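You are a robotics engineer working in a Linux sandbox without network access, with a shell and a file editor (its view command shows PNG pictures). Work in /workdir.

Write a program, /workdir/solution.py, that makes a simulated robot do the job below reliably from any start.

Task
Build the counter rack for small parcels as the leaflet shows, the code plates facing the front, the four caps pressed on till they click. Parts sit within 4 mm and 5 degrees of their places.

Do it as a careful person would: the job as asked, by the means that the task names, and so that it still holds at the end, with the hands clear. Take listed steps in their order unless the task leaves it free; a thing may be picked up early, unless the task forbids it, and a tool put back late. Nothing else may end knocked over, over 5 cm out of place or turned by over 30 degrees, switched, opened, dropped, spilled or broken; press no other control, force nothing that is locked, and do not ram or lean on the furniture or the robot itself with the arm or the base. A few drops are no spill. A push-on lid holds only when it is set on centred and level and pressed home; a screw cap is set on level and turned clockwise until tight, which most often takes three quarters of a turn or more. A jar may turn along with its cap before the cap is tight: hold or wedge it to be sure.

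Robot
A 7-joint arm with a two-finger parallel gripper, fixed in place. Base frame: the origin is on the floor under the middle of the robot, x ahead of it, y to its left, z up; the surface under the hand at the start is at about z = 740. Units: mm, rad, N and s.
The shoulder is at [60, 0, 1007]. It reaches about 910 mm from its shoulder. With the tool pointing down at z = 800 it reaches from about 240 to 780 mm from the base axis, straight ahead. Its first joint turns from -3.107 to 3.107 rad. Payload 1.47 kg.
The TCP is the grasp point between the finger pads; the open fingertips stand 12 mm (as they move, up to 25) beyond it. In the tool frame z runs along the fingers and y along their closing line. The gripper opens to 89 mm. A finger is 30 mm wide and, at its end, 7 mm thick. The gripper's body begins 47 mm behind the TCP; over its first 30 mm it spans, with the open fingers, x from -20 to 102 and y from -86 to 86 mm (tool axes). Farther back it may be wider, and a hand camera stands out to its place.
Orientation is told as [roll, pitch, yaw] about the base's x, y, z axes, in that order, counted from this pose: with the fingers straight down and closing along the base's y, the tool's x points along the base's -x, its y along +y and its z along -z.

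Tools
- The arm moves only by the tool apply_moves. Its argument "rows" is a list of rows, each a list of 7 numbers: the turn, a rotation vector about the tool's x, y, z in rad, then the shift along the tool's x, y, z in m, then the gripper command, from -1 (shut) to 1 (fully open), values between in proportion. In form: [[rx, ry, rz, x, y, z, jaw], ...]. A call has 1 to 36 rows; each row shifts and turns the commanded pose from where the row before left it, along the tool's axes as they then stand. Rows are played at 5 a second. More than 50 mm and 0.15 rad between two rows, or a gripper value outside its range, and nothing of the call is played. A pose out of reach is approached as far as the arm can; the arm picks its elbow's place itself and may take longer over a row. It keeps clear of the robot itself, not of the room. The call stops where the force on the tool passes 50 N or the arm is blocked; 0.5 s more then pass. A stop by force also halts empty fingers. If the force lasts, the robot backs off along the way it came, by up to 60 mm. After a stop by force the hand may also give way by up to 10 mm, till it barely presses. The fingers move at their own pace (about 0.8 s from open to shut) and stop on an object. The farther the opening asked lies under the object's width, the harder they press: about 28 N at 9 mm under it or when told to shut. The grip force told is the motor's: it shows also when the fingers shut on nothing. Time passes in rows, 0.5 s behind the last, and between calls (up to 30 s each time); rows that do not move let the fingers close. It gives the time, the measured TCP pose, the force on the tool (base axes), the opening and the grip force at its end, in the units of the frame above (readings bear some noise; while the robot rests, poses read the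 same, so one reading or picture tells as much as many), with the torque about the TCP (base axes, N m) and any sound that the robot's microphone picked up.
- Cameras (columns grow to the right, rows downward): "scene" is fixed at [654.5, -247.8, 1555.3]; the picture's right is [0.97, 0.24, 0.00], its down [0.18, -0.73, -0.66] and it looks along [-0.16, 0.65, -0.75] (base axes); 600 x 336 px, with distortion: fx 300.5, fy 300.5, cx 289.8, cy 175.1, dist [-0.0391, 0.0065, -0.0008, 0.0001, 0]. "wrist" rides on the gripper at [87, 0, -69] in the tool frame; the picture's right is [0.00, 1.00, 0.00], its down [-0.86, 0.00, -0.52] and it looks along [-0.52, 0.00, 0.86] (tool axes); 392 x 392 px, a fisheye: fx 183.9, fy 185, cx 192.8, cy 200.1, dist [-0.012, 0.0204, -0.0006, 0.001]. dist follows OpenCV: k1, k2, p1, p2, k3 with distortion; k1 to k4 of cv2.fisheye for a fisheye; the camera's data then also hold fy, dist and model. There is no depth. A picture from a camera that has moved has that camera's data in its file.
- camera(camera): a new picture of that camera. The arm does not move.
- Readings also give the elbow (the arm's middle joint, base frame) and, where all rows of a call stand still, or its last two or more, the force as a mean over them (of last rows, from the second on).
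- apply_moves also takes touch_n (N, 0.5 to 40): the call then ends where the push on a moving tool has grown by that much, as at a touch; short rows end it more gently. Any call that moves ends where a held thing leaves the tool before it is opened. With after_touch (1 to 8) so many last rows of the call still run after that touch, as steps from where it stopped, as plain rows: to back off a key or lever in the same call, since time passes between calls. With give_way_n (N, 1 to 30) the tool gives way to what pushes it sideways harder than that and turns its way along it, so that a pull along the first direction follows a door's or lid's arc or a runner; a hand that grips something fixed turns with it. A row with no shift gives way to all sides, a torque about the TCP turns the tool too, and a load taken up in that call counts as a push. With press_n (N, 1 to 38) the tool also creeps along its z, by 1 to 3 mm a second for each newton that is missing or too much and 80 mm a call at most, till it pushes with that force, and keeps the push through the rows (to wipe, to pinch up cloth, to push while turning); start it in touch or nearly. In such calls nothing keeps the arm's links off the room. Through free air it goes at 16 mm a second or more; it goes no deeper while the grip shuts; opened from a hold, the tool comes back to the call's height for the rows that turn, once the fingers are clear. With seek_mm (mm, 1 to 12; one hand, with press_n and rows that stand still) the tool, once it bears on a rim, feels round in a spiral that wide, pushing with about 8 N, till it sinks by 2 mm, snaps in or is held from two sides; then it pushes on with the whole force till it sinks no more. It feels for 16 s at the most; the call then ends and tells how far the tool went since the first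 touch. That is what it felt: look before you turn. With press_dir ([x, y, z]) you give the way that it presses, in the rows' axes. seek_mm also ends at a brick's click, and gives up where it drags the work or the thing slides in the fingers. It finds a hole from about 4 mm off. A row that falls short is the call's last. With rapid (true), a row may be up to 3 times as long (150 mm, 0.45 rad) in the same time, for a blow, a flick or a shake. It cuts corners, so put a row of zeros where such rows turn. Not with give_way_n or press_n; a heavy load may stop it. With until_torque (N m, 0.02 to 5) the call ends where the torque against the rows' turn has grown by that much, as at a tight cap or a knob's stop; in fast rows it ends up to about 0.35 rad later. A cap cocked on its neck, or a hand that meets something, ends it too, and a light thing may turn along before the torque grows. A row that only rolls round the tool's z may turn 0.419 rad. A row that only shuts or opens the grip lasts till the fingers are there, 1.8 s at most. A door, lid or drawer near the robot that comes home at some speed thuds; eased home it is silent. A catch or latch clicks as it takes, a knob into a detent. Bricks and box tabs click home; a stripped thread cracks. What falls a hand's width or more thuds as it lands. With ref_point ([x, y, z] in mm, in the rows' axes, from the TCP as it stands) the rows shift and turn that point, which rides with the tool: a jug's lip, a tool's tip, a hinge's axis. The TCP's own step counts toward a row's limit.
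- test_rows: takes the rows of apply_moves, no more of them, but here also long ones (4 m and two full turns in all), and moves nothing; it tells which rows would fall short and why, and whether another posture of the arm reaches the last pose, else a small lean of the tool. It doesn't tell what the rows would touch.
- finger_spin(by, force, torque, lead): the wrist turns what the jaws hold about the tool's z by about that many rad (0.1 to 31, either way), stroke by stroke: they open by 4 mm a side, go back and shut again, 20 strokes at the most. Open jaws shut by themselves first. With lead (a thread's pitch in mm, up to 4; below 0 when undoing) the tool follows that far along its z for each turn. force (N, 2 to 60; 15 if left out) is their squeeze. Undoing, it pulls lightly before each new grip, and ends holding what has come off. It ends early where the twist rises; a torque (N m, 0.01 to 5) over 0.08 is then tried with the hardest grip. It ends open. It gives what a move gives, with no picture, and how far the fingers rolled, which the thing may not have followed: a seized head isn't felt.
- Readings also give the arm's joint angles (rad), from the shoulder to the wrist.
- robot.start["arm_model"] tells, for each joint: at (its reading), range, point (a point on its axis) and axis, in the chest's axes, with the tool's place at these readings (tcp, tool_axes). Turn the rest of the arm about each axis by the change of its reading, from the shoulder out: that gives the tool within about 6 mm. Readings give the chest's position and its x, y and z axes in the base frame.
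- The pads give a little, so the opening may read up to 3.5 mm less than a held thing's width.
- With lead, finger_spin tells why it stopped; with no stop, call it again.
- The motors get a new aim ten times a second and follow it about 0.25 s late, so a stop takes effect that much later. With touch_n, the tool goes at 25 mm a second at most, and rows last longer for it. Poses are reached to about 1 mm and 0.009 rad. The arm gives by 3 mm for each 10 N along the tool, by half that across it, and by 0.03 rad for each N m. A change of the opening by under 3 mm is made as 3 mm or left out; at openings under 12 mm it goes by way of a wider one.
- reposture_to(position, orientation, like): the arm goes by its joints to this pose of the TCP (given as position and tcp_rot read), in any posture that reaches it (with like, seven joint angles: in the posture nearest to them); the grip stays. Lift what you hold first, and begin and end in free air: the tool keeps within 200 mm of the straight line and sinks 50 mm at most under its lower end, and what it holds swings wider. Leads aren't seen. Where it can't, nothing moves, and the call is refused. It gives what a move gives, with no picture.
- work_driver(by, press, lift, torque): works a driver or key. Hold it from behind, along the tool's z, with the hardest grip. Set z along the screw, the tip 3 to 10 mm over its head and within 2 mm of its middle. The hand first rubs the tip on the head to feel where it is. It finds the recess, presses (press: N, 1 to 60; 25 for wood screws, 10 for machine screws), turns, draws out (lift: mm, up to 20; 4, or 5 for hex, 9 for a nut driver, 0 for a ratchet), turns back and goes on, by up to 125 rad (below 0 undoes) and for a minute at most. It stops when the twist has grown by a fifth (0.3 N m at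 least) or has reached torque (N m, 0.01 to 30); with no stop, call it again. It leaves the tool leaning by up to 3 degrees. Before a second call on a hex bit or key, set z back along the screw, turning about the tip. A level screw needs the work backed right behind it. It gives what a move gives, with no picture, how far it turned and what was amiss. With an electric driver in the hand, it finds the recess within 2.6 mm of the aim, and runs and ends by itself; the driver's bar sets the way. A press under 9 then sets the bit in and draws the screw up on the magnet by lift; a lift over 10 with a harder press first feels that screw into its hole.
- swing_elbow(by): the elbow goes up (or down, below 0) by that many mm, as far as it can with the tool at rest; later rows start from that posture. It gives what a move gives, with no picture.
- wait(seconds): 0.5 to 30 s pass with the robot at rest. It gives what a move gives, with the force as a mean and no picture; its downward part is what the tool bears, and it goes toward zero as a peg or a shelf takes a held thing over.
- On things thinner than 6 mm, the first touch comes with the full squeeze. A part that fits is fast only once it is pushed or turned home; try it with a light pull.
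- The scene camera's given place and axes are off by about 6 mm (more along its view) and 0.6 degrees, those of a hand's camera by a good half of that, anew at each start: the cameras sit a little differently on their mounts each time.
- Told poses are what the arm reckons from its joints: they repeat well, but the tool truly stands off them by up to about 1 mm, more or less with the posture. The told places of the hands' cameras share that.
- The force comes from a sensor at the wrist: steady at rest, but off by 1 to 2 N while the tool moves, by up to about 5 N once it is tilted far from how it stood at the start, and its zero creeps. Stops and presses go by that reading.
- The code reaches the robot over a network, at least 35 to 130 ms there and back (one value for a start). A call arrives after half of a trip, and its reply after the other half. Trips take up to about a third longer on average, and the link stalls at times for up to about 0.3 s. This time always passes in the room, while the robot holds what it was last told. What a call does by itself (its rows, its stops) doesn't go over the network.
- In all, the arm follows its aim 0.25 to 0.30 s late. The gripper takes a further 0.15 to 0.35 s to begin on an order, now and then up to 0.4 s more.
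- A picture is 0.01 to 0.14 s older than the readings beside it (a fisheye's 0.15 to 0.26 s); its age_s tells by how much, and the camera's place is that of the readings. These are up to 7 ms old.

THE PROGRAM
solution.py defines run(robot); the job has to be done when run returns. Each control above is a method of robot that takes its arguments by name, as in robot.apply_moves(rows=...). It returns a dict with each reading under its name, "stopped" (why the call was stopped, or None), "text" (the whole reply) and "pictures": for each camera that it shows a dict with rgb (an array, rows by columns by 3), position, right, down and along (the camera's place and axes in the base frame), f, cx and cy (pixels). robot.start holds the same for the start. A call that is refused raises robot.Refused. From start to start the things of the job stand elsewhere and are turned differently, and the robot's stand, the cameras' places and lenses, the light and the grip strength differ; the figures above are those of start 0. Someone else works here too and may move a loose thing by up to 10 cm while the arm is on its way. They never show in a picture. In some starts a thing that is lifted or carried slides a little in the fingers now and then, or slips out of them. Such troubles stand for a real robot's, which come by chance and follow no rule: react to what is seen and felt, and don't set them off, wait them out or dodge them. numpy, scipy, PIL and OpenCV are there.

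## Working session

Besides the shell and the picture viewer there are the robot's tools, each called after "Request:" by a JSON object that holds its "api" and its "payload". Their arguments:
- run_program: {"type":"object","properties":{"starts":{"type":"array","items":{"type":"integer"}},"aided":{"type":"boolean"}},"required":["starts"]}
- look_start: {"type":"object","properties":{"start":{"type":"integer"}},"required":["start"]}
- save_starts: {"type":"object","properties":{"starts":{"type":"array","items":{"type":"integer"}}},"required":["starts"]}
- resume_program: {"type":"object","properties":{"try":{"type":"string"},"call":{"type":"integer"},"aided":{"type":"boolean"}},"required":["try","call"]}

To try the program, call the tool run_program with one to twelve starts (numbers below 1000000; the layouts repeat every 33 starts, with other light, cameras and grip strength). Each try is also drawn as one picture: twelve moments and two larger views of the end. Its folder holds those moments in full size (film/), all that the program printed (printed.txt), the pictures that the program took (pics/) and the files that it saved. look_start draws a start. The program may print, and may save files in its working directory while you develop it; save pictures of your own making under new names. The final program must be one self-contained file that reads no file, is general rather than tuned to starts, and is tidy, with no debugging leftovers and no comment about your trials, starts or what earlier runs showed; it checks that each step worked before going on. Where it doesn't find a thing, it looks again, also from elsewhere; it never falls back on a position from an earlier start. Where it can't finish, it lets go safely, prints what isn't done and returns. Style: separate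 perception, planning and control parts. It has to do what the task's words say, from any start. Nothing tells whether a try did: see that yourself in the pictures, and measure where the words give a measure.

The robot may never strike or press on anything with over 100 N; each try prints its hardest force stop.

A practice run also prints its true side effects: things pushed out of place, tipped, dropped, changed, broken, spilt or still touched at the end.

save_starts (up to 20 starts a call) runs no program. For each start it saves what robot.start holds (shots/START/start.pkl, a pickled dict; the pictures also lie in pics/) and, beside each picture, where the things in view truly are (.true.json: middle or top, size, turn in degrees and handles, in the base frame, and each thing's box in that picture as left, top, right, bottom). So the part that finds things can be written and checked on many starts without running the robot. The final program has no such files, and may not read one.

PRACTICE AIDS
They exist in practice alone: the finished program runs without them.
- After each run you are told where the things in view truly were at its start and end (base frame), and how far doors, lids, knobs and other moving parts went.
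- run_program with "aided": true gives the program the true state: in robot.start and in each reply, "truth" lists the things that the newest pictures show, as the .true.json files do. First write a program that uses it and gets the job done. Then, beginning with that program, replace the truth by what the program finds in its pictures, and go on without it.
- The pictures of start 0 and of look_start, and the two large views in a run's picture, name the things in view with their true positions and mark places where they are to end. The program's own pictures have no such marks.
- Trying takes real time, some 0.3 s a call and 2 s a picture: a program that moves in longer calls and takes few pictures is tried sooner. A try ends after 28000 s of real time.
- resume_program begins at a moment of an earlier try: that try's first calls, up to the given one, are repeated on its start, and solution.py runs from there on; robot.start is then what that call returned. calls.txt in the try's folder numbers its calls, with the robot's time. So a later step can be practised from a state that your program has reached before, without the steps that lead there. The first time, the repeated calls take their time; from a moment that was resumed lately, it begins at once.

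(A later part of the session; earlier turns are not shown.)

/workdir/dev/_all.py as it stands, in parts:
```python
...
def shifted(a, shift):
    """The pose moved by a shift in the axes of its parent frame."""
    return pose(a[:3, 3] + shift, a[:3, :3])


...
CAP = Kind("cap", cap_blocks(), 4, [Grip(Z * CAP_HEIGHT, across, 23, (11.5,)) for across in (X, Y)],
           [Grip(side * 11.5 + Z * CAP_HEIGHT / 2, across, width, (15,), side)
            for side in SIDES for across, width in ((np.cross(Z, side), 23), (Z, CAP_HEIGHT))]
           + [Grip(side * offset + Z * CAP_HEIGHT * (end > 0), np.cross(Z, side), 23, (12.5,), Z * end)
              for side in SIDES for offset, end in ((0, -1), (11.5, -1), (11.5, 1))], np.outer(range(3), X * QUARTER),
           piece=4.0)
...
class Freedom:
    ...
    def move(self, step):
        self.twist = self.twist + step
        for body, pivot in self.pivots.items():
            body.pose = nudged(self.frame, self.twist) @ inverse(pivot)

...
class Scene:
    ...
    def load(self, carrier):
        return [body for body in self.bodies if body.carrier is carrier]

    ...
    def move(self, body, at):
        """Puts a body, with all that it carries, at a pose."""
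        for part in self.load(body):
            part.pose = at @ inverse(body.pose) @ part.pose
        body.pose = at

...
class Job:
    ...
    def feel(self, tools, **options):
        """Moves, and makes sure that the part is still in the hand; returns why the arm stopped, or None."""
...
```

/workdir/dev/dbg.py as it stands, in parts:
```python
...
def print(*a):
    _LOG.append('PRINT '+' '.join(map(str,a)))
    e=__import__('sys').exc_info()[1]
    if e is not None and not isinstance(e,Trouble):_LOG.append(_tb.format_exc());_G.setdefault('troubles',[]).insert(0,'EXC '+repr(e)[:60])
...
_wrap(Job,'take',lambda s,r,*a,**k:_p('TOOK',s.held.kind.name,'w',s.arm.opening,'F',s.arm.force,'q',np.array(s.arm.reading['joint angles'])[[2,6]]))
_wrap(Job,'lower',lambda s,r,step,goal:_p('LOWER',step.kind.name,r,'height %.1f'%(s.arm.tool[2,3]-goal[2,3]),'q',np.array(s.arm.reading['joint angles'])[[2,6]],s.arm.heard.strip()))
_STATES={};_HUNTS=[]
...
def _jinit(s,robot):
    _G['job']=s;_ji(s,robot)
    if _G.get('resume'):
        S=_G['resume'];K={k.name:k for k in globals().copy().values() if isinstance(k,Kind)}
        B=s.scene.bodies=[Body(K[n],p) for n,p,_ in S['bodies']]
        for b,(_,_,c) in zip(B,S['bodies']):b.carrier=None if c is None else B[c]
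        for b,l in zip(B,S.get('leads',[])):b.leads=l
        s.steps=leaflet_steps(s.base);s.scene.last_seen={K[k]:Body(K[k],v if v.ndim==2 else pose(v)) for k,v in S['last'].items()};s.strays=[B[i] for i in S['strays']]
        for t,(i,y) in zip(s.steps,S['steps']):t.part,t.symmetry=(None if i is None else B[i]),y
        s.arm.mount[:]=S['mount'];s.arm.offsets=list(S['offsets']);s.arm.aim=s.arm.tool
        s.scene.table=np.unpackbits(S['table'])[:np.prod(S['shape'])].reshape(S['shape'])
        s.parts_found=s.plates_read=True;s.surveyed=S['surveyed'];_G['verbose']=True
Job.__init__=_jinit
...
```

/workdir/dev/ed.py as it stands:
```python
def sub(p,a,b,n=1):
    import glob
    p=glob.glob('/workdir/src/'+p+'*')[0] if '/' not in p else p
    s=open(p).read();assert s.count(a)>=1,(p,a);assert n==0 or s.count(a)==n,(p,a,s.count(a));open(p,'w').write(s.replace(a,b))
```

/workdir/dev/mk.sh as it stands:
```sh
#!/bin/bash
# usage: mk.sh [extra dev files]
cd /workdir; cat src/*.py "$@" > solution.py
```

```bash
cd /workdir; cat > /tmp/e.py <<'E'
import sys;sys.path.insert(0,'/workdir/dev')
from ed import sub
sub('70','''        self.offsets = []
''','''        self.offsets = []
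        self.clicks = 0
''')
sub('70','''    @property
    def heard(self):
        return str(self.reading.get("heard", ""))

''','')
sub('70','''        self.reading = reply
''','''        self.reading = reply
        self.clicks += "snap" in str(reply.get("heard", ""))
''')
sub('80','''        for _ in range(3):
            self.feel([shifted(home, Z * 10), shifted(home, -Z * 32)], step=2, touch_n=21)
            clicked, height = "snap" in arm.heard, (arm.tool - home)[2, 3]
            self.move([shifted(home, Z * 10)], step=6)
            if not clicked:
                break
''','''        clicks_due = 1 + sum(part.kind is CAP for part in self.scene.load(self.base))
        for force in (21, 21, 30, 30):
            before = arm.clicks
            self.feel([shifted(home, Z * 10), shifted(home, -Z * 32)], step=2, touch_n=force)
            height = (arm.tool - home)[2, 3]
            self.move([shifted(home, Z * 10)], step=6)
            if arm.clicks == before >= clicks_due:
                break
''')
sub('80','''        if clicked or height > 5:''','''        if arm.clicks > before or height > 5:''')
E
python /tmp/e.py; sed -i "s/s.arm.heard.strip()/s.arm.clicks/" dev/dbg.py; grep -n "heard" src/* dev/dbg.py dev/drop.py; sed -i "s/s.parts_found=s.plates_read=True;/s.parts_found=s.plates_read=True;s.arm.clicks=sum(t.kind is CAP and bool(t.part) for t in s.steps);/" dev/dbg.py; dev/mk.sh; python dev/lint.py; cat src/65_layout*
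```

```text
src/70_arm.py:62:        self.clicks += "snap" in str(reply.get("heard", ""))
dev/dbg.py:40:        _p('  follow',k,'stop:',str(r)[11:17]+str(r)[19:40] if r else None,'left',_tw(twist_between(tools[-1],s.tool)) if len(tools) else '','F',s.force,'w',s.opening,s.reading.get('heard',''))
UNUSED G run
attrs never read set()
unknown attrs {'choice', 'uniform', 'permutation', 'start', 'reposture_to', 'Refused', 'apply_moves', 'default_rng', 'swing_elbow'}
unused local candidates score
unused local candidates score
long []

# ======================================================================================
# Planning: room on the table
# ======================================================================================


class Layout:
    """Decides whether the base and the loose parts can stay where they are, where else they can go, and how."""

    FARTHEST_POST, NEAREST_POST = 706.0, 280.0
    EASY_COST = 11.0

    def __init__(self, planner, scene):
        self.planner, self.scene, self.strokes = planner, scene, []

    def radii(self, points):
        return np.linalg.norm(points[..., :2] - self.planner.kinematics.shoulder[:2], axis=-1)

    def room(self, bodies):
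        """A function that tells how far points are from the bodies and from the table's edge."""
        step = int(TopMap.CELL / Relief.CELL)
        free = (Relief(bodies, 0).top[::step, ::step] <= TABLE_Z) & (self.scene.table > 0)
        distance = cv2.distanceTransform(free.astype(np.uint8), cv2.DIST_L2, 5) * TopMap.CELL
        return functools.partial(map_at, distance)

    def base_place(self, base):
        """The nearest pose for the base with all its posts in easy reach, and the parts that lie in its way."""
        posts = np.array([(i * POST_X, j * POST_Y, 0) for i, j in CORNERS])

        def in_reach(at, margin):
            radii = self.radii(apply(at, posts))
            return radii.max() < self.FARTHEST_POST - margin and radii.min() > self.NEAREST_POST + margin

        if in_reach(base.pose, 0):
            return base.pose, []
        loose, foot = self.scene.loose(), base.shape.skin[base.shape.skin[:, 2] == 0]
        room = self.room(self.scene.without(base, *self.scene.load(base), *loose))
        spare = min(10, room(apply(base.pose, foot)).min())
        options = []
        for shift in itertools.product(range(-140, 141, 7), range(-140, 141, 7), [0]):
            at = shifted(base.pose, shift)
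            if in_reach(at, 10) and room(apply(at, foot)).min() >= spare:
                local = [apply(inverse(at), apply(part.pose, part.shape.skin))[:, :2] for part in loose]
                blocking = [part for part, points in zip(loose, local)
                            if (np.abs(points) < base.shape.high[:2] + 8).all(1).any()]
                options.append((np.linalg.norm(shift) + 60 * len(blocking), at, blocking))
        return min(options, key=lambda option: option[0])[1:] if options else (base.pose, [])

    def turns(self, steps, base, at):
        """For each loose part, its seat and the bodies that will stand about when its turn comes."""
        bodies, turns = self.scene.without(base) + [Body(BASE, at)], {}
        spare = [body for body in bodies if body.carrier is not base]
        for step in steps:
            part = next((body for body in spare if body.kind is step.kind), None)
            if step.part is None and part is not None:
                if part.carrier is None:
                    turns[part] = Place(step.kind, None, at @ step.seat), bodies
                spare.remove(part)
                bodies = [body for body in bodies if body is not part] + [Body(step.kind, at @ step.seat)]
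        return turns

    def awkward(self, part, seat, later):
        return self.planner.grasp(part, part.kind.grips, seat, later)[1] is None

    def table_places(self, part, bodies, count=30):
        """Roomy places on the table in easy reach, for each way in which the part can lie."""
        room = self.room([body for body in bodies if body is not part])
        spots = np.stack(np.meshgrid(*(np.arange(low, low + size, 20) for low, size in zip(MAP_CORNER, MAP_SIZE)), [0]), -1)
        spots = spots.reshape(-1, 3)
        spots = spots[(room(spots) > 25) & (self.radii(spots) > 300) & (self.radii(spots) < 700)]
        remote = np.linalg.norm((spots - part.middle)[:, :2], axis=1) / 20 + np.abs(self.radii(spots) - 480) / 10
        places = []
        for lie in part.kind.lies:
            options, chosen = [], []
            for rotation in turn(np.outer(np.arange(24) * np.pi / 12, Z)) @ lie:
                rest = part.kind.lying(rotation)
                spare = room(spots[:, None] + apply(rest, part.shape.skin[::3])).min(1)
                options += [(cost, shifted(rest @ pose(part.shape.middle), spot))
                            for cost, spot in zip((remote - np.minimum(spare, 60))[spare > 14], spots[spare > 14])]
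            for _, at in sorted(options, key=lambda option: option[0]):
                if len(chosen) < count and all(np.dot(gap(at, other), (1 / 70, 1.5)) > 1 for other in chosen):
                    chosen.append(at)
            places += [Place(part.kind, None, at @ pose(-part.shape.middle)) for at in chosen]
        return places

    def holder_places(self, part):
        """The free slots, pockets and sockets that take the part; a divider can also stand on either end."""
        tray, stand, depth = self.scene.of(TRAY)[0], self.scene.of(STAND)[0], TRAY_TOP - TRAY_DECK
        places = []
        if part.kind is DIVIDER:
            slots = [seat for _, seat in CONTENTS[TRAY]]
            on_end = [seat @ pose((0, 23 * side, 50), turn(X * QUARTER * side)) for side in (-1, 1)
                      for seat in slots + [flat_pose(x, y, TRAY_DECK, QUARTER) for x, y in TRAY_POCKETS]]
            places = [Place(DIVIDER, tray, seat, depth) for seat in slots + on_end]
        elif part.kind is POST:
            places = [Place(POST, stand, seat, STAND_TOP - STAND_DECK) for _, seat in CONTENTS[STAND]]
        elif part.kind in (GREEN_PLATE, PURPLE_PLATE):
            places = [Place(part.kind, tray, flat_pose(x, y, TRAY_DECK, yaw), depth)
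                      for x, y in TRAY_POCKETS for yaw in (0, np.pi)]
        relief = Relief([body for body in self.scene.without(part) if body.kind in KIT], 4)
        return [place for place in places if relief.clearance(place.target, part.shape.skin) > 0]

    def landings(self, part):
        """The poses of a part that has fallen straight down, or nearly so, without turning over."""
        relief, foot = Relief(self.scene.bodies, 0), np.r_[part.middle[:2], apply(part.pose, part.shape.corners)[..., 2].min()]
        steps = [np.array([x, y, 0]) for x in (0, -9, 9) for y in (0, -9, 9)]
        return [shifted(part.pose, step - Z * max(0.0, relief.heights(foot + step))) for step in steps]

    def rests(self, part):
        return self.holder_places(part) + self.table_places(part, self.scene.bodies)

    def next_grasp(self, part, goal, by_rests):
        """The cost and the grasp for a part's next move: to its goal, or to a rest on the way there."""
        kind, bodies = part.kind, self.scene.bodies
        cost, grasp = self.planner.grasp(part, kind.grips, goal, bodies)
        if cost < self.EASY_COST:
            return cost, grasp
        return self.planner.grasp(part, kind.grips + kind.handles, goal, bodies, self.rests(part) if by_rests else ())

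    def shifts(self, part, level):
        """Costs, jams and level shifts for a part: it is to get into the open, into easy reach and off old spots."""
        points, near, on_table = apply(part.pose, part.shape.skin), Relief(self.scene.without(part), 14), self.room([])
        stuck = level.heights(points) < -2.5
        for way in turn(np.outer(np.arange(24) * np.pi / 12, Z)) @ unit(part.length * [1, 1, 0] + 1e-6):
            jam = 0
            vain = sum(max(0, way @ unit(shift)) ** 6 for at, shift in self.strokes if np.linalg.norm(part.middle - at) < 8)
            for distance in range(5, 125, 5):
                moved = points + way * distance
                jam = max(jam, (level.heights(moved) < -2.5).mean() - stuck.mean())
                if on_table(moved).min() < min(20, on_table(points).min()):
                    break
                if distance in (20, 40, 60, 90, 120):
                    hemmed = ((map_at(near.top, moved) > TABLE_Z) & (near.heights(moved) < 4)).mean()
                    remote = max(0, self.radii(moved.mean(0)) - 620) / 200
                    back = any(np.linalg.norm(part.middle + way * distance - at) < 15 for at, _ in self.strokes)
                    yield hemmed + 25 * jam + remote + 2 * vain + back + distance / 500, jam, way * distance

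    @staticmethod
    def settled(part, level):
        """The pose that a part is likely to come to: where it is if it is borne there, or else flat on what is below."""
        points = apply(part.pose, part.shape.skin)
        borne = points[level.heights(points) < 3, :2].astype(np.float32)
        if len(borne) and cv2.pointPolygonTest(cv2.convexHull(borne), tuple(part.middle[:2]), True) > -4:
            return part.pose
        flat = shifted(part.kind.lying(levelled(part.pose[:3, :3])), part.middle * [1, 1, 0])
        return shifted(flat, -Z * np.median(np.sort(level.heights(apply(flat, part.shape.skin)))[:len(points) // 2]))

    def stroke(self, part, goal):
        """The shift after which a part is the easiest to grip, with the fingertips' pose for it; or None."""
        others, options = self.scene.without(part), []
        level, tight = Relief(others, 0, ceiling=apply(part.pose, part.shape.corners)[..., 2].max()), Relief(others, 2)
        rests = self.rests(part)
        for cost, jam, shift in sorted(self.shifts(part, level), key=lambda option: option[0])[:40]:
            fingertip = len(options) < 16 and self.planner.fingertip(part, shift, tight, jam < 0.01)
            if fingertip:
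                slid = Body(part.kind, shifted(part.pose, shift))
                after = Body(part.kind, self.settled(slid, level))
                ease = self.planner.grasp(after, part.kind.grips + part.kind.handles, goal, others, rests)[0]
                falls = after.pose is not slid.pose
                options.append((4 * cost + min(ease, 40 + 20 * falls) / 4 + falls, shift, *fingertip))
        return min(options, key=lambda option: option[0])[1:] if options else None

    def free_place(self, part, seat, later):
        """A place on the table that the part can be taken to now, and to its seat from later; None: there is none."""
        others = [body for body in later if body is not part]
        for place in self.table_places(part, others + self.scene.bodies):
            if (lean_of(place.seat) < 0.1 and not self.awkward(Body(part.kind, place.seat), seat, others)
                    and self.planner.grasp(part, part.kind.grips + part.kind.handles, place, self.scene.bodies)[1]):
                return place
        return None
```

```bash
cd /workdir; cat src/40_search* src/42_hunt* src/50_kin*
```

```text
# ======================================================================================
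# Perception: the search for things on the table by their colour and outline
# ======================================================================================

PALETTE = (TABLE, LILAC, WHITE, RED, BLUE, YELLOW, GREEN, PURPLE, BROWN, CREAM, DARK)
MAP_CORNER, MAP_SIZE = np.array([-150.0, -750.0]), np.array([1200.0, 1800.0])


def map_at(cells, points):
    """The values that a map of the whole area, of any fineness, has under the points."""
    rows, columns = cells.shape
    steps = np.rint((points[..., :2] - MAP_CORNER) * (columns / MAP_SIZE[0])).astype(int)
    return cells[steps[..., 1].clip(0, rows - 1), steps[..., 0].clip(0, columns - 1)]


def colour_shares(image):
    """How much each pixel looks like each colour of the palette, with the table as the grey card."""
    greenness = image[..., 1] ** 2 / (image[..., 0] * image[..., 2] + 1)
    green = (greenness > 1.2) & (greenness < 1.9) & (image[..., 1] > 40)
    if green.sum() > 2000:
        image = image * np.array(TABLE, np.float32) / np.median(image[green], axis=0)
    palette = np.array(PALETTE, np.float32)
    square, along = (image ** 2).sum(-1, keepdims=True), image @ palette.T
    darkest = np.where([colour in (RED, BLUE, YELLOW, BROWN, DARK) for colour in PALETTE], 0.45, 0.7)
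    lightest = np.where([colour in (RED, BLUE, YELLOW, GREEN, PURPLE) for colour in PALETTE], 1.7, 1.25)
    scale = np.clip(along / (palette ** 2).sum(1), darkest.astype(np.float32), lightest.astype(np.float32))
    miss = (square - 2 * scale * along + scale ** 2 * (palette ** 2).sum(1)) / (square + 900)
    likeness = (1 + miss / 0.05 ** 2) ** -3
    return likeness / (likeness.sum(-1, keepdims=True) + 1e-3)


class TopMap:
    """Several views laid out as the table seen from above."""

    CELL = 4.0

    def __init__(self, views, table=None):
        self.views = views
        columns, rows = (np.arange(0, size, self.CELL) for size in MAP_SIZE)
        self.grid = np.stack(np.meshgrid(columns, rows, [0.0]), -1)[:, :, 0] + np.r_[MAP_CORNER, 0]
        self.shares = [colour_shares(view.image) for view in views]
        self.weights = [self.weight_of(view) for view in views]
        self.table = self.find_table() if table is None else table

    def weight_of(self, view):
        points = self.grid[::3, ::3] + Z * (TABLE_Z + 15)
        hidden = view.render([view.hand], points.reshape(-1, 3))[2].reshape(points.shape[:2]) >= 0
        clear = cv2.erode((view.shows(view.project(points)) & ~hidden).astype(np.float32), np.ones((3, 3)))
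        weight = clear * (400 / np.linalg.norm(points - view.camera[:3, 3], axis=-1)) ** 4
        return cv2.resize(weight.astype(np.float32), self.grid.shape[1::-1])

    def layer(self, colour, heights):
        """The share of a colour over each cell, as a mean over the heights and the views."""
        total = np.zeros(self.grid.shape[:2], np.float32)
        for view, shares, weight in zip(self.views, self.shares, self.weights):
            image, seen = shares[..., PALETTE.index(WHITE if colour == STEEL else colour)].copy(), weight > 0
            for height in heights:
                total[seen] += weight[seen] * view.sample(view.project(self.grid[seen] + Z * height), image)
        return total / (len(heights) * (sum(self.weights) + 0.01))

    def find_table(self):
        """The cells of the table: a rectangle round its colour, square to the longest side of that colour's hull."""
        green = cv2.morphologyEx((self.layer(TABLE, [TABLE_Z]) > 0.65).astype(np.uint8), cv2.MORPH_OPEN, np.ones((4, 4)))
        patches = cv2.connectedComponents(cv2.dilate(green, np.ones((13, 13))))[1] * green
        green = patches == np.bincount(patches[green > 0], minlength=1).argmax()
        hull = cv2.approxPolyDP(cv2.convexHull(self.grid[green][:, :2].astype(np.float32)), 10, True)[:, 0] @ [1, 1j]
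        side = max(hull - np.roll(hull, 1), key=abs)
        table = np.ones(green.shape, np.uint8)
        for angle in np.angle([side, side * 1j]):
            steps = np.rint(self.grid @ turn(Z * angle)[:, 0] / (2 * self.CELL)).astype(int)
            counts = np.bincount(steps[green] - steps.min())
            full = np.flatnonzero(counts >= 0.2 * counts.max()) + steps.min()
            table &= (steps >= full[0]) & (steps <= full[-1])
        return table

    def footprint(self, corners, origin, size):
        """The share of each cell that lies under the blocks, in a grid of that origin and size."""
        fine = np.zeros(4 * np.array(size), np.uint8)
        for points in corners:
            pixels = np.rint((points[:, :2] - origin) * 4 / self.CELL + 1.5).astype(np.int32)
            cv2.fillConvexPoly(fine, cv2.convexHull(pixels), 1)
        return cv2.resize(fine.astype(np.float32), size[::-1], interpolation=cv2.INTER_AREA)

    def kernel(self, corners, rim):
        """Positive on the blocks' footprint and negative on a rim round it."""
        half = int(np.linalg.norm(corners[..., :2], axis=-1).max() / self.CELL) + 5
        inside = self.footprint(corners, -half * self.CELL, (2 * half + 1,) * 2)
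        ring = cv2.dilate(inside, np.ones((9, 9))) - cv2.dilate(inside, np.ones((3, 3)))
        return inside / inside.sum() - rim * ring / ring.sum()

    def candidates(self, kind, rest, count, taken):
        """The likeliest (score, pose) of a thing that lies as in `rest`, away from the bodies in `taken`."""
        free = self.table.astype(np.float32)
        for body in taken:
            free *= 1 - self.footprint(apply(body.pose, body.shape.corners), MAP_CORNER, free.shape)
        colours = sorted({colour for _, colour in kind.stencil})
        groups = [apply(rest, [corners for corners, own in kind.stencil if own == colour]) for colour in colours]
        radius = max(np.linalg.norm(corners[..., :2], axis=-1).max() for corners in groups)
        yaws = np.arange(0, 2 * np.pi if len(colours) > 1 else np.pi, min(0.26, 8 / radius))
        scores = np.zeros((len(yaws), *free.shape), np.float32)
        for colour, corners in zip(colours, groups):
            low, high = corners[..., 2].min(), corners[..., 2].max()
            layer = self.layer(colour, low + (high - low) * np.array([0.15, 0.5, 0.85])) * free / len(colours)
            for score, yaw in zip(scores, yaws):
                kernel = self.kernel(corners @ turn(Z * yaw).T, rim=len(colours) == 1)
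                score += cv2.filter2D(layer, -1, kernel, borderType=cv2.BORDER_CONSTANT)
        best, found = scores.max(0), []
        while len(found) < count and best.max() > 0.1:
            row, column = np.unravel_index(best.argmax(), best.shape)
            x, y, _ = self.grid[row, column]
            found.append((best[row, column], flat_pose(x, y, 0, yaws[scores[:, row, column].argmax()]) @ rest))
            cv2.circle(best, (int(column), int(row)), int(np.clip(0.3 * radius, 20, 40) / self.CELL), 0, -1)
        return found




# ======================================================================================
# Perception: the search for a part that may lie anyhow
# ======================================================================================

FACES_UP = [turn(vector * QUARTER) for vector in (0 * X, 2 * X, *SIDES)]


def levelled(rotation):
    """The nearest rotation with one face straight up."""
    axis = np.abs(rotation[2]).argmax()
    up = rotation[:, axis] * np.sign(rotation[2, axis])
    return turn(unit(np.cross(up, Z)) * np.arccos(min(up[2], 1))) @ rotation


def likeness(seen, meant):
    """How well a tone passes for another under other light; strong colours and dark pixels vary the most."""
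    miss = seen - meant
    square = miss.var(-1) + (0.3 * (np.abs(miss.mean(-1)) - 0.4).clip(0)) ** 2
    return (1 + square / (0.02 + 0.25 * meant.std(-1) + 1.5 * np.exp(-seen.mean(-1))) ** 2) ** -1.5


class Trace:
    """Where a view shows a part's colour that the known bodies do not account for (+1), or another colour (-1)."""

    def __init__(self, view, kind, bodies, table):
        self.view, self.eye = view, view.camera[:3, 3]
        size = view.image.shape[1::-1]
        self.pixels = np.stack(np.meshgrid(*(np.arange(0.5, length, 2) for length in size)), -1)
        rays = view.rays(self.pixels)
        depth, colour, owner = (a.reshape(*rays.shape[:2], *a.shape[1:])
                                for a in view.render([*bodies, view.hand], self.eye + rays.reshape(-1, 3)))
        beyond = (owner < 0) & (map_at(table, self.eye + rays * depth[..., None]) == 0)
        blind = cv2.dilate((beyond | (owner == len(bodies)) | ~view.shows(self.pixels)).astype(np.uint8), np.ones((7, 7)))

        seen, meant = tone(cv2.GaussianBlur(view.image, (0, 0), 0.7)), tone(colour)
        excess, cast = view.sample(self.pixels, seen) - meant, np.zeros((len(bodies) + 2, 3), np.float32)
        for index in np.unique(owner):
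            pixels = (owner == index) & (blind == 0)
            cast[index] = np.median(excess[pixels], axis=0) if pixels.sum() > 600 else cast[-1]
        behind = cv2.resize(meant + cast[owner], size, interpolation=cv2.INTER_NEAREST)
        other = np.max([likeness(seen, np.roll(behind, step, (0, 1))) for step in itertools.product((-2, 0, 2), repeat=2)], 0)
        own, *trim = (likeness(seen, tone(0.85 * np.array(c)) + cast[-1]) for c in dict.fromkeys(c for _, c in kind.shape.blocks))
        other = other.clip(0.1)
        own = np.max([own, *np.minimum(trim, other)], 0) if trim else own

        trust = np.array([0.4 if body.kind is LEAFLET else 1.0 for body in bodies] + [0, 1])[owner] * (1 - blind)
        trace = (own - other) / (own + other)
        self.layers = np.dstack([np.minimum(trace, trace * cv2.resize(trust, size)) * cv2.resize(1 - blind, size),
                                 cv2.resize(depth, size)]).astype(np.float32)

    def at(self, points):
        """The trace at points in space; nought where they are hidden."""
        trace, depth = np.moveaxis(self.view.sample(self.view.project(points), self.layers), -1, 0)
        return trace * (np.linalg.norm(points - self.eye, axis=-1) < depth + 5)

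    def weight(self, points):
        return self.view.shows(self.view.project(points)) / ((points - self.eye) ** 2).sum(-1)

    def spots(self, random, around, radius):
        """Points near a place, along the lines of sight of the stronger traces."""
        trace, depth = self.view.sample(self.pixels, self.layers).reshape(-1, 2).T
        rays = self.view.rays(self.pixels.reshape(-1, 2)[trace > 0.15])
        reach = depth[trace > 0.15, None] - np.geomspace(2, 220, 30)
        spots = (self.eye + rays[:, None] * reach[..., None]).reshape(-1, 3)
        return random.permutation(spots[np.linalg.norm((spots - around)[:, :2], axis=1) < radius])[:10000]


class Hunt:
    """Finds how a part lies: first by the traces that it covers in several views, then by its edges."""

    SEEDS, CLIMBERS, STEPS, ROUNDS, FINALISTS = 4000, 60, 50, 16, 6

    def __init__(self, views, kind, bodies, table):
        self.views, self.kind, self.shape, self.bodies = views, kind, kind.shape, bodies
        self.relief = Relief([body for body in bodies if body.kind is not LEAFLET], 4)
        self.traces = [Trace(view, kind, bodies, table) for view in views]
        self.levers = 1.5 * np.sqrt((self.shape.core ** 2).mean(0) @ (1 - np.eye(3)))
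        self.random = np.random.default_rng(0)

    def blend(self, values, points):
        """The mean of one value for each view, the views that are near the points counting most."""
        weights = np.array([trace.weight(points) for trace in self.traces])
        return (np.array(values) * weights).sum(0) / (weights.sum(0) + 2e-6)

    def scores(self, middles, rotations):
        """How much trace the part covers in each pose, less a toll for sinking into the table or floating."""
        points = middles[..., None, :] + self.shape.core @ np.swapaxes(rotations, -1, -2)
        faces, covered = unit(1 / (self.shape.high - self.shape.low)), []
        for trace in self.traces:
            sight = unit(middles - trace.eye)[..., None, :] @ rotations
            covered.append(trace.at(points).mean(-1) * (np.abs(sight[..., 0, :]) @ faces + 0.5) / 1.5)
        sunk = (TABLE_Z - points[..., 2].min(-1)).clip(0)
        afloat = (self.relief.heights(points).min(-1) - 6).clip(0)
        return self.blend(covered, middles) - 0.03 * sunk - 0.004 * afloat

    def seeds(self, spots):
        """Poses of all sorts that each cover a strong trace."""
        random, count = self.random, self.SEEDS
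        odds = self.blend([trace.at(spots) for trace in self.traces], spots).clip(0.01) ** 2
        leans = random.normal(size=(count, 3)) * random.choice([0, 0.3], (count, 1))
        rotations = turn(np.outer(random.uniform(-np.pi, np.pi, count), Z)) @ turn(leans) @ random.choice(FACES_UP, count)
        inner = rotations @ random.choice(self.shape.core, count)[..., None]
        return random.choice(spots, count, p=odds / odds.sum()) - inner[..., 0], rotations

    def distinct(self, middles, rotations, apart, count):
        """The best of the poses, such that no two take up nearly the same room."""
        stretch = (rotations * (self.shape.high - self.shape.low) / 2) @ rotations.swapaxes(1, 2)
        marks, order, kept = np.c_[middles, stretch.reshape(-1, 9)], np.argsort(-self.scores(middles, rotations)), []
        while len(order) and len(kept) < count:
            kept.append(order[0])
            order = order[np.linalg.norm(marks[order] - marks[order[0]], axis=1) > apart]
        return middles[kept], rotations[kept]

    def climb(self, middles, rotations):
        """Betters each pose by random steps that grow ever smaller."""
        rows = np.arange(len(middles))
        for spread in np.geomspace(10, 0.6, self.ROUNDS):
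            steps = self.random.normal(size=(len(rows), self.STEPS, 6)) * spread
            steps *= self.random.random(steps.shape) < 0.45
            steps[:, 0] = 0
            moved = middles[:, None] + (rotations[:, None] @ steps[..., :3, None])[..., 0]
            turned = rotations[:, None] @ turn((steps[..., 3:] / self.levers).reshape(-1, 3)).reshape(len(rows), -1, 3, 3)
            best = self.scores(moved, turned).argmax(1)
            middles, rotations = moved[rows, best], turned[rows, best]
        return middles, rotations

    def judge(self, at, spread):
        """The merit of a pose and the part in it, once it is fitted to the edges; it cannot be inside another body."""
        part = Body(self.kind, at)
        views = nearest_views(self.views, part, 4)
        freedom = Freedom([part], np.r_[1, 1, 1, 1 / self.levers] * spread, pose(self.shape.middle))
        sweep(views, self.bodies, freedom)
        share = fit(views, self.bodies, [freedom], windows=(4.0, 2.5, 1.5))[0]
        core = apply(part.pose, self.shape.core + self.shape.middle)
        inside = np.any([body.shape.contains(apply(inverse(body.pose), core)) for body in self.bodies], 0).mean()
        return share + self.scores(part.middle, part.pose[:3, :3]) - 2 * max(0, inside - 0.3), part

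    def parts(self, around, radius, likely):
        """The (merit, part) found within a radius of a point or in some likely poses, the best first."""
        starts = [(apply(at, self.shape.middle), at[:3, :3]) for at in likely]
        starts = [start for start in starts if np.linalg.norm((start[0] - around)[:2]) < radius and self.scores(*start) > -0.1]
        spots = np.concatenate([trace.spots(self.random, around, radius) for trace in self.traces])
        if len(spots):
            climbed = self.climb(*self.distinct(*self.seeds(spots), self.shape.size / 6, self.CLIMBERS))
            for middle, rotation in zip(*self.distinct(*climbed, self.shape.size / 10, self.FINALISTS)):
                starts += [(middle, rotation), (middle, levelled(rotation))]
        return sorted((self.judge(pose(*start) @ pose(-self.shape.middle), 2.0) for start in starts),
                      key=lambda entry: -entry[0])

    def right_way_round(self, found, last):
        """The merit and the part, flipped as suits the pictures and the pose that it last had.

        A short fall seldom turns a part over, and no fall is likely to turn a long one end for end.
        """
        kind, size = self.kind, self.shape.high - self.shape.low
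        part = max((self.judge(found.pose @ flip, 0.8) for flip in kind.flips), key=lambda entry: entry[0])[1]
        steadiness = Z * (0.1 + np.exp(-abs(last.middle[2] - part.middle[2]) / 40))
        steadiness[size.argmax()] += size.max() / 500 * (last.kind is kind)
        kept = np.array([max((part.pose @ flip @ symmetry * last.pose)[:3, :3].sum(0) @ steadiness
                             for symmetry in kind.symmetries) for flip in kind.flips])
        part.pose = part.pose @ kind.flips[kept.argmax()]
        part.leads = np.minimum(kept.max() - kept[np.arange(len(kept)) ^ kept.argmax()], last.leads[:len(kept)])
        weigh_flips(nearest_views(self.views, part, 4), self.bodies, part)
        merit, fitted = self.judge(part.pose, 0.8)
        part.pose = fitted.pose
        return merit, part


# ======================================================================================
# Planning: the arm's reach
# ======================================================================================


class Kinematics:
    """The arm's joints for tool poses, with the elbow up and in the arm's upright plane."""

    FREE = [0, 1, 3, 4, 5, 6]
    BODY_RADIUS = 195.0

    def __init__(self, start):
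        model = start["arm_model"]
        chest = pose(start["chest position"], np.array(start["chest axes"]).T)
        self.rest, self.limits = np.array(model["at"]), np.array(model["range"])
        self.points = apply(chest, model["point"])
        self.axes = unit(np.array(model["axis"]) @ chest[:3, :3].T)
        self.tool = chest @ pose(model["tcp"], Rotation.from_matrix(np.array(model["tool_axes"]).T).as_matrix())
        self.shoulder = self.points[1]
        self.span = np.linalg.norm(self.points[[3, 4]] - self.points[[1, 3]], axis=1).sum()

    def forward(self, joints):
        """Tool poses, joint points and joint axes for rows of joint angles."""
        count = len(joints)
        frame = np.tile(np.eye(4), (count, 1, 1))
        points, axes = np.zeros((2, count, 7, 3))
        for i, (point, axis) in enumerate(zip(self.points, self.axes)):
            points[:, i], axes[:, i] = frame[:, :3] @ np.r_[point, 1], frame[:, :3, :3] @ axis
            step = np.tile(np.eye(4), (count, 1, 1))
            step[:, :3, :3] = turn(np.outer(joints[:, i] - self.rest[i], axis))
            step[:, :3, 3] = point - step[:, :3, :3] @ point
            frame = frame @ step
        return frame @ self.tool, points, axes

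    def bearing(self, tool):
        return np.arctan2(tool[..., 1, 3] - self.shoulder[1], tool[..., 0, 3] - self.shoulder[0])

    def solve(self, tools):
        """Joint angles, joint points and the reach to spare (below 0: out of reach) for each pose."""
        tools = np.asarray(tools)
        joints = np.tile([0, 0.3, 0, 1.6, 0, 1.2, 0], (len(tools), 1))
        joints[:, 0] = self.bearing(tools)
        joints[:, 6] = joints[:, 0] - np.arctan2(-tools[:, 0, 1], tools[:, 1, 1]) - np.pi
        for _ in range(30):
            reached, points, axes = self.forward(joints)
            miss = np.c_[(tools - reached)[:, :3, 3] / 300,
                         turn_vector(tools[:, :3, :3] @ reached[:, :3, :3].transpose(0, 2, 1))]
            if np.abs(miss).max() < 1e-4:
                break
            slopes = np.concatenate([np.cross(axes, reached[:, None, :3, 3] - points) / 300, axes], 2)[:, self.FREE]
            normal = slopes @ slopes.transpose(0, 2, 1) + 1e-3 * np.eye(6)
            step = np.linalg.solve(normal, slopes @ miss[..., None])[..., 0]
            joints[:, self.FREE] += step * np.minimum(1, 0.4 / (np.abs(step).max(1, keepdims=True) + 1e-9))
            joints[:, 3] = joints[:, 3].clip(0.45)
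        joints[:, 6] = (joints[:, 6] + np.pi) % (2 * np.pi) - np.pi
        wrist = points[:, 4] - self.shoulder
        spare = np.minimum(self.span - np.linalg.norm(wrist, axis=1), np.linalg.norm(wrist[:, :2], axis=1) - self.BODY_RADIUS)
        allowed = ((joints > self.limits[:, 0] + 0.04) & (joints < self.limits[:, 1] - 0.04)).all(1)
        return joints, points, np.where(allowed & (np.abs(miss).max(1) < 2e-3), spare, -1.0)
```

```bash
cd /workdir; cat dev/mk.sh; python - <<'E'
import glob
for f in sorted(glob.glob('/workdir/src/*.py')):
    s=open(f).read().strip('\n')+'\n'
    if not f.endswith('10_geometry.py'): s='\n\n'+s
    open(f,'w').write(s)
E
dev/mk.sh; python dev/lint.py; python - <<'E'
import re
s=open('/workdir/solution.py').read()
print(len(s.split('\n')), len(re.findall(r'\n{4,}',s)), [l for l in s.split('\n') if l.strip().startswith('#') and '====' not in l and '----' not in l])
E
python -m pyflakes solution.py 2>&1 | head; python -m pycodestyle --max-line-length=130 solution.py 2>&1 | head; dev/mk.sh dev/dbg.py
```

```text
#!/bin/bash
# usage: mk.sh [extra dev files]
cd /workdir; cat src/*.py "$@" > solution.py
UNUSED G run
attrs never read set()
unknown attrs {'start', 'reposture_to', 'default_rng', 'Refused', 'swing_elbow', 'uniform', 'permutation', 'choice', 'apply_moves'}
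unused local candidates score
unused local candidates score
long []
2552 0 ['# Geometry', '# The kit and the hand. Each part has its origin in the middle of its foot, x along the rack,', "# y towards the rack's back and z up, as it sits in the finished rack.", '# Perception: cameras and the fit of shapes to the edges in their pictures', '# Perception: the search for things on the table by their colour and outline', '# Perception: the search for a part that may lie anyhow', '# Perception: where everything is', "# Planning: the arm's reach", "# Planning: the leaflet's steps", '# Planning: grasps and routes', '# Planning: room on the table', '# Control: the arm and the hand', '# Control: the job']
python3.13: No module named pyflakes
python3.13: No module named pycodestyle
```

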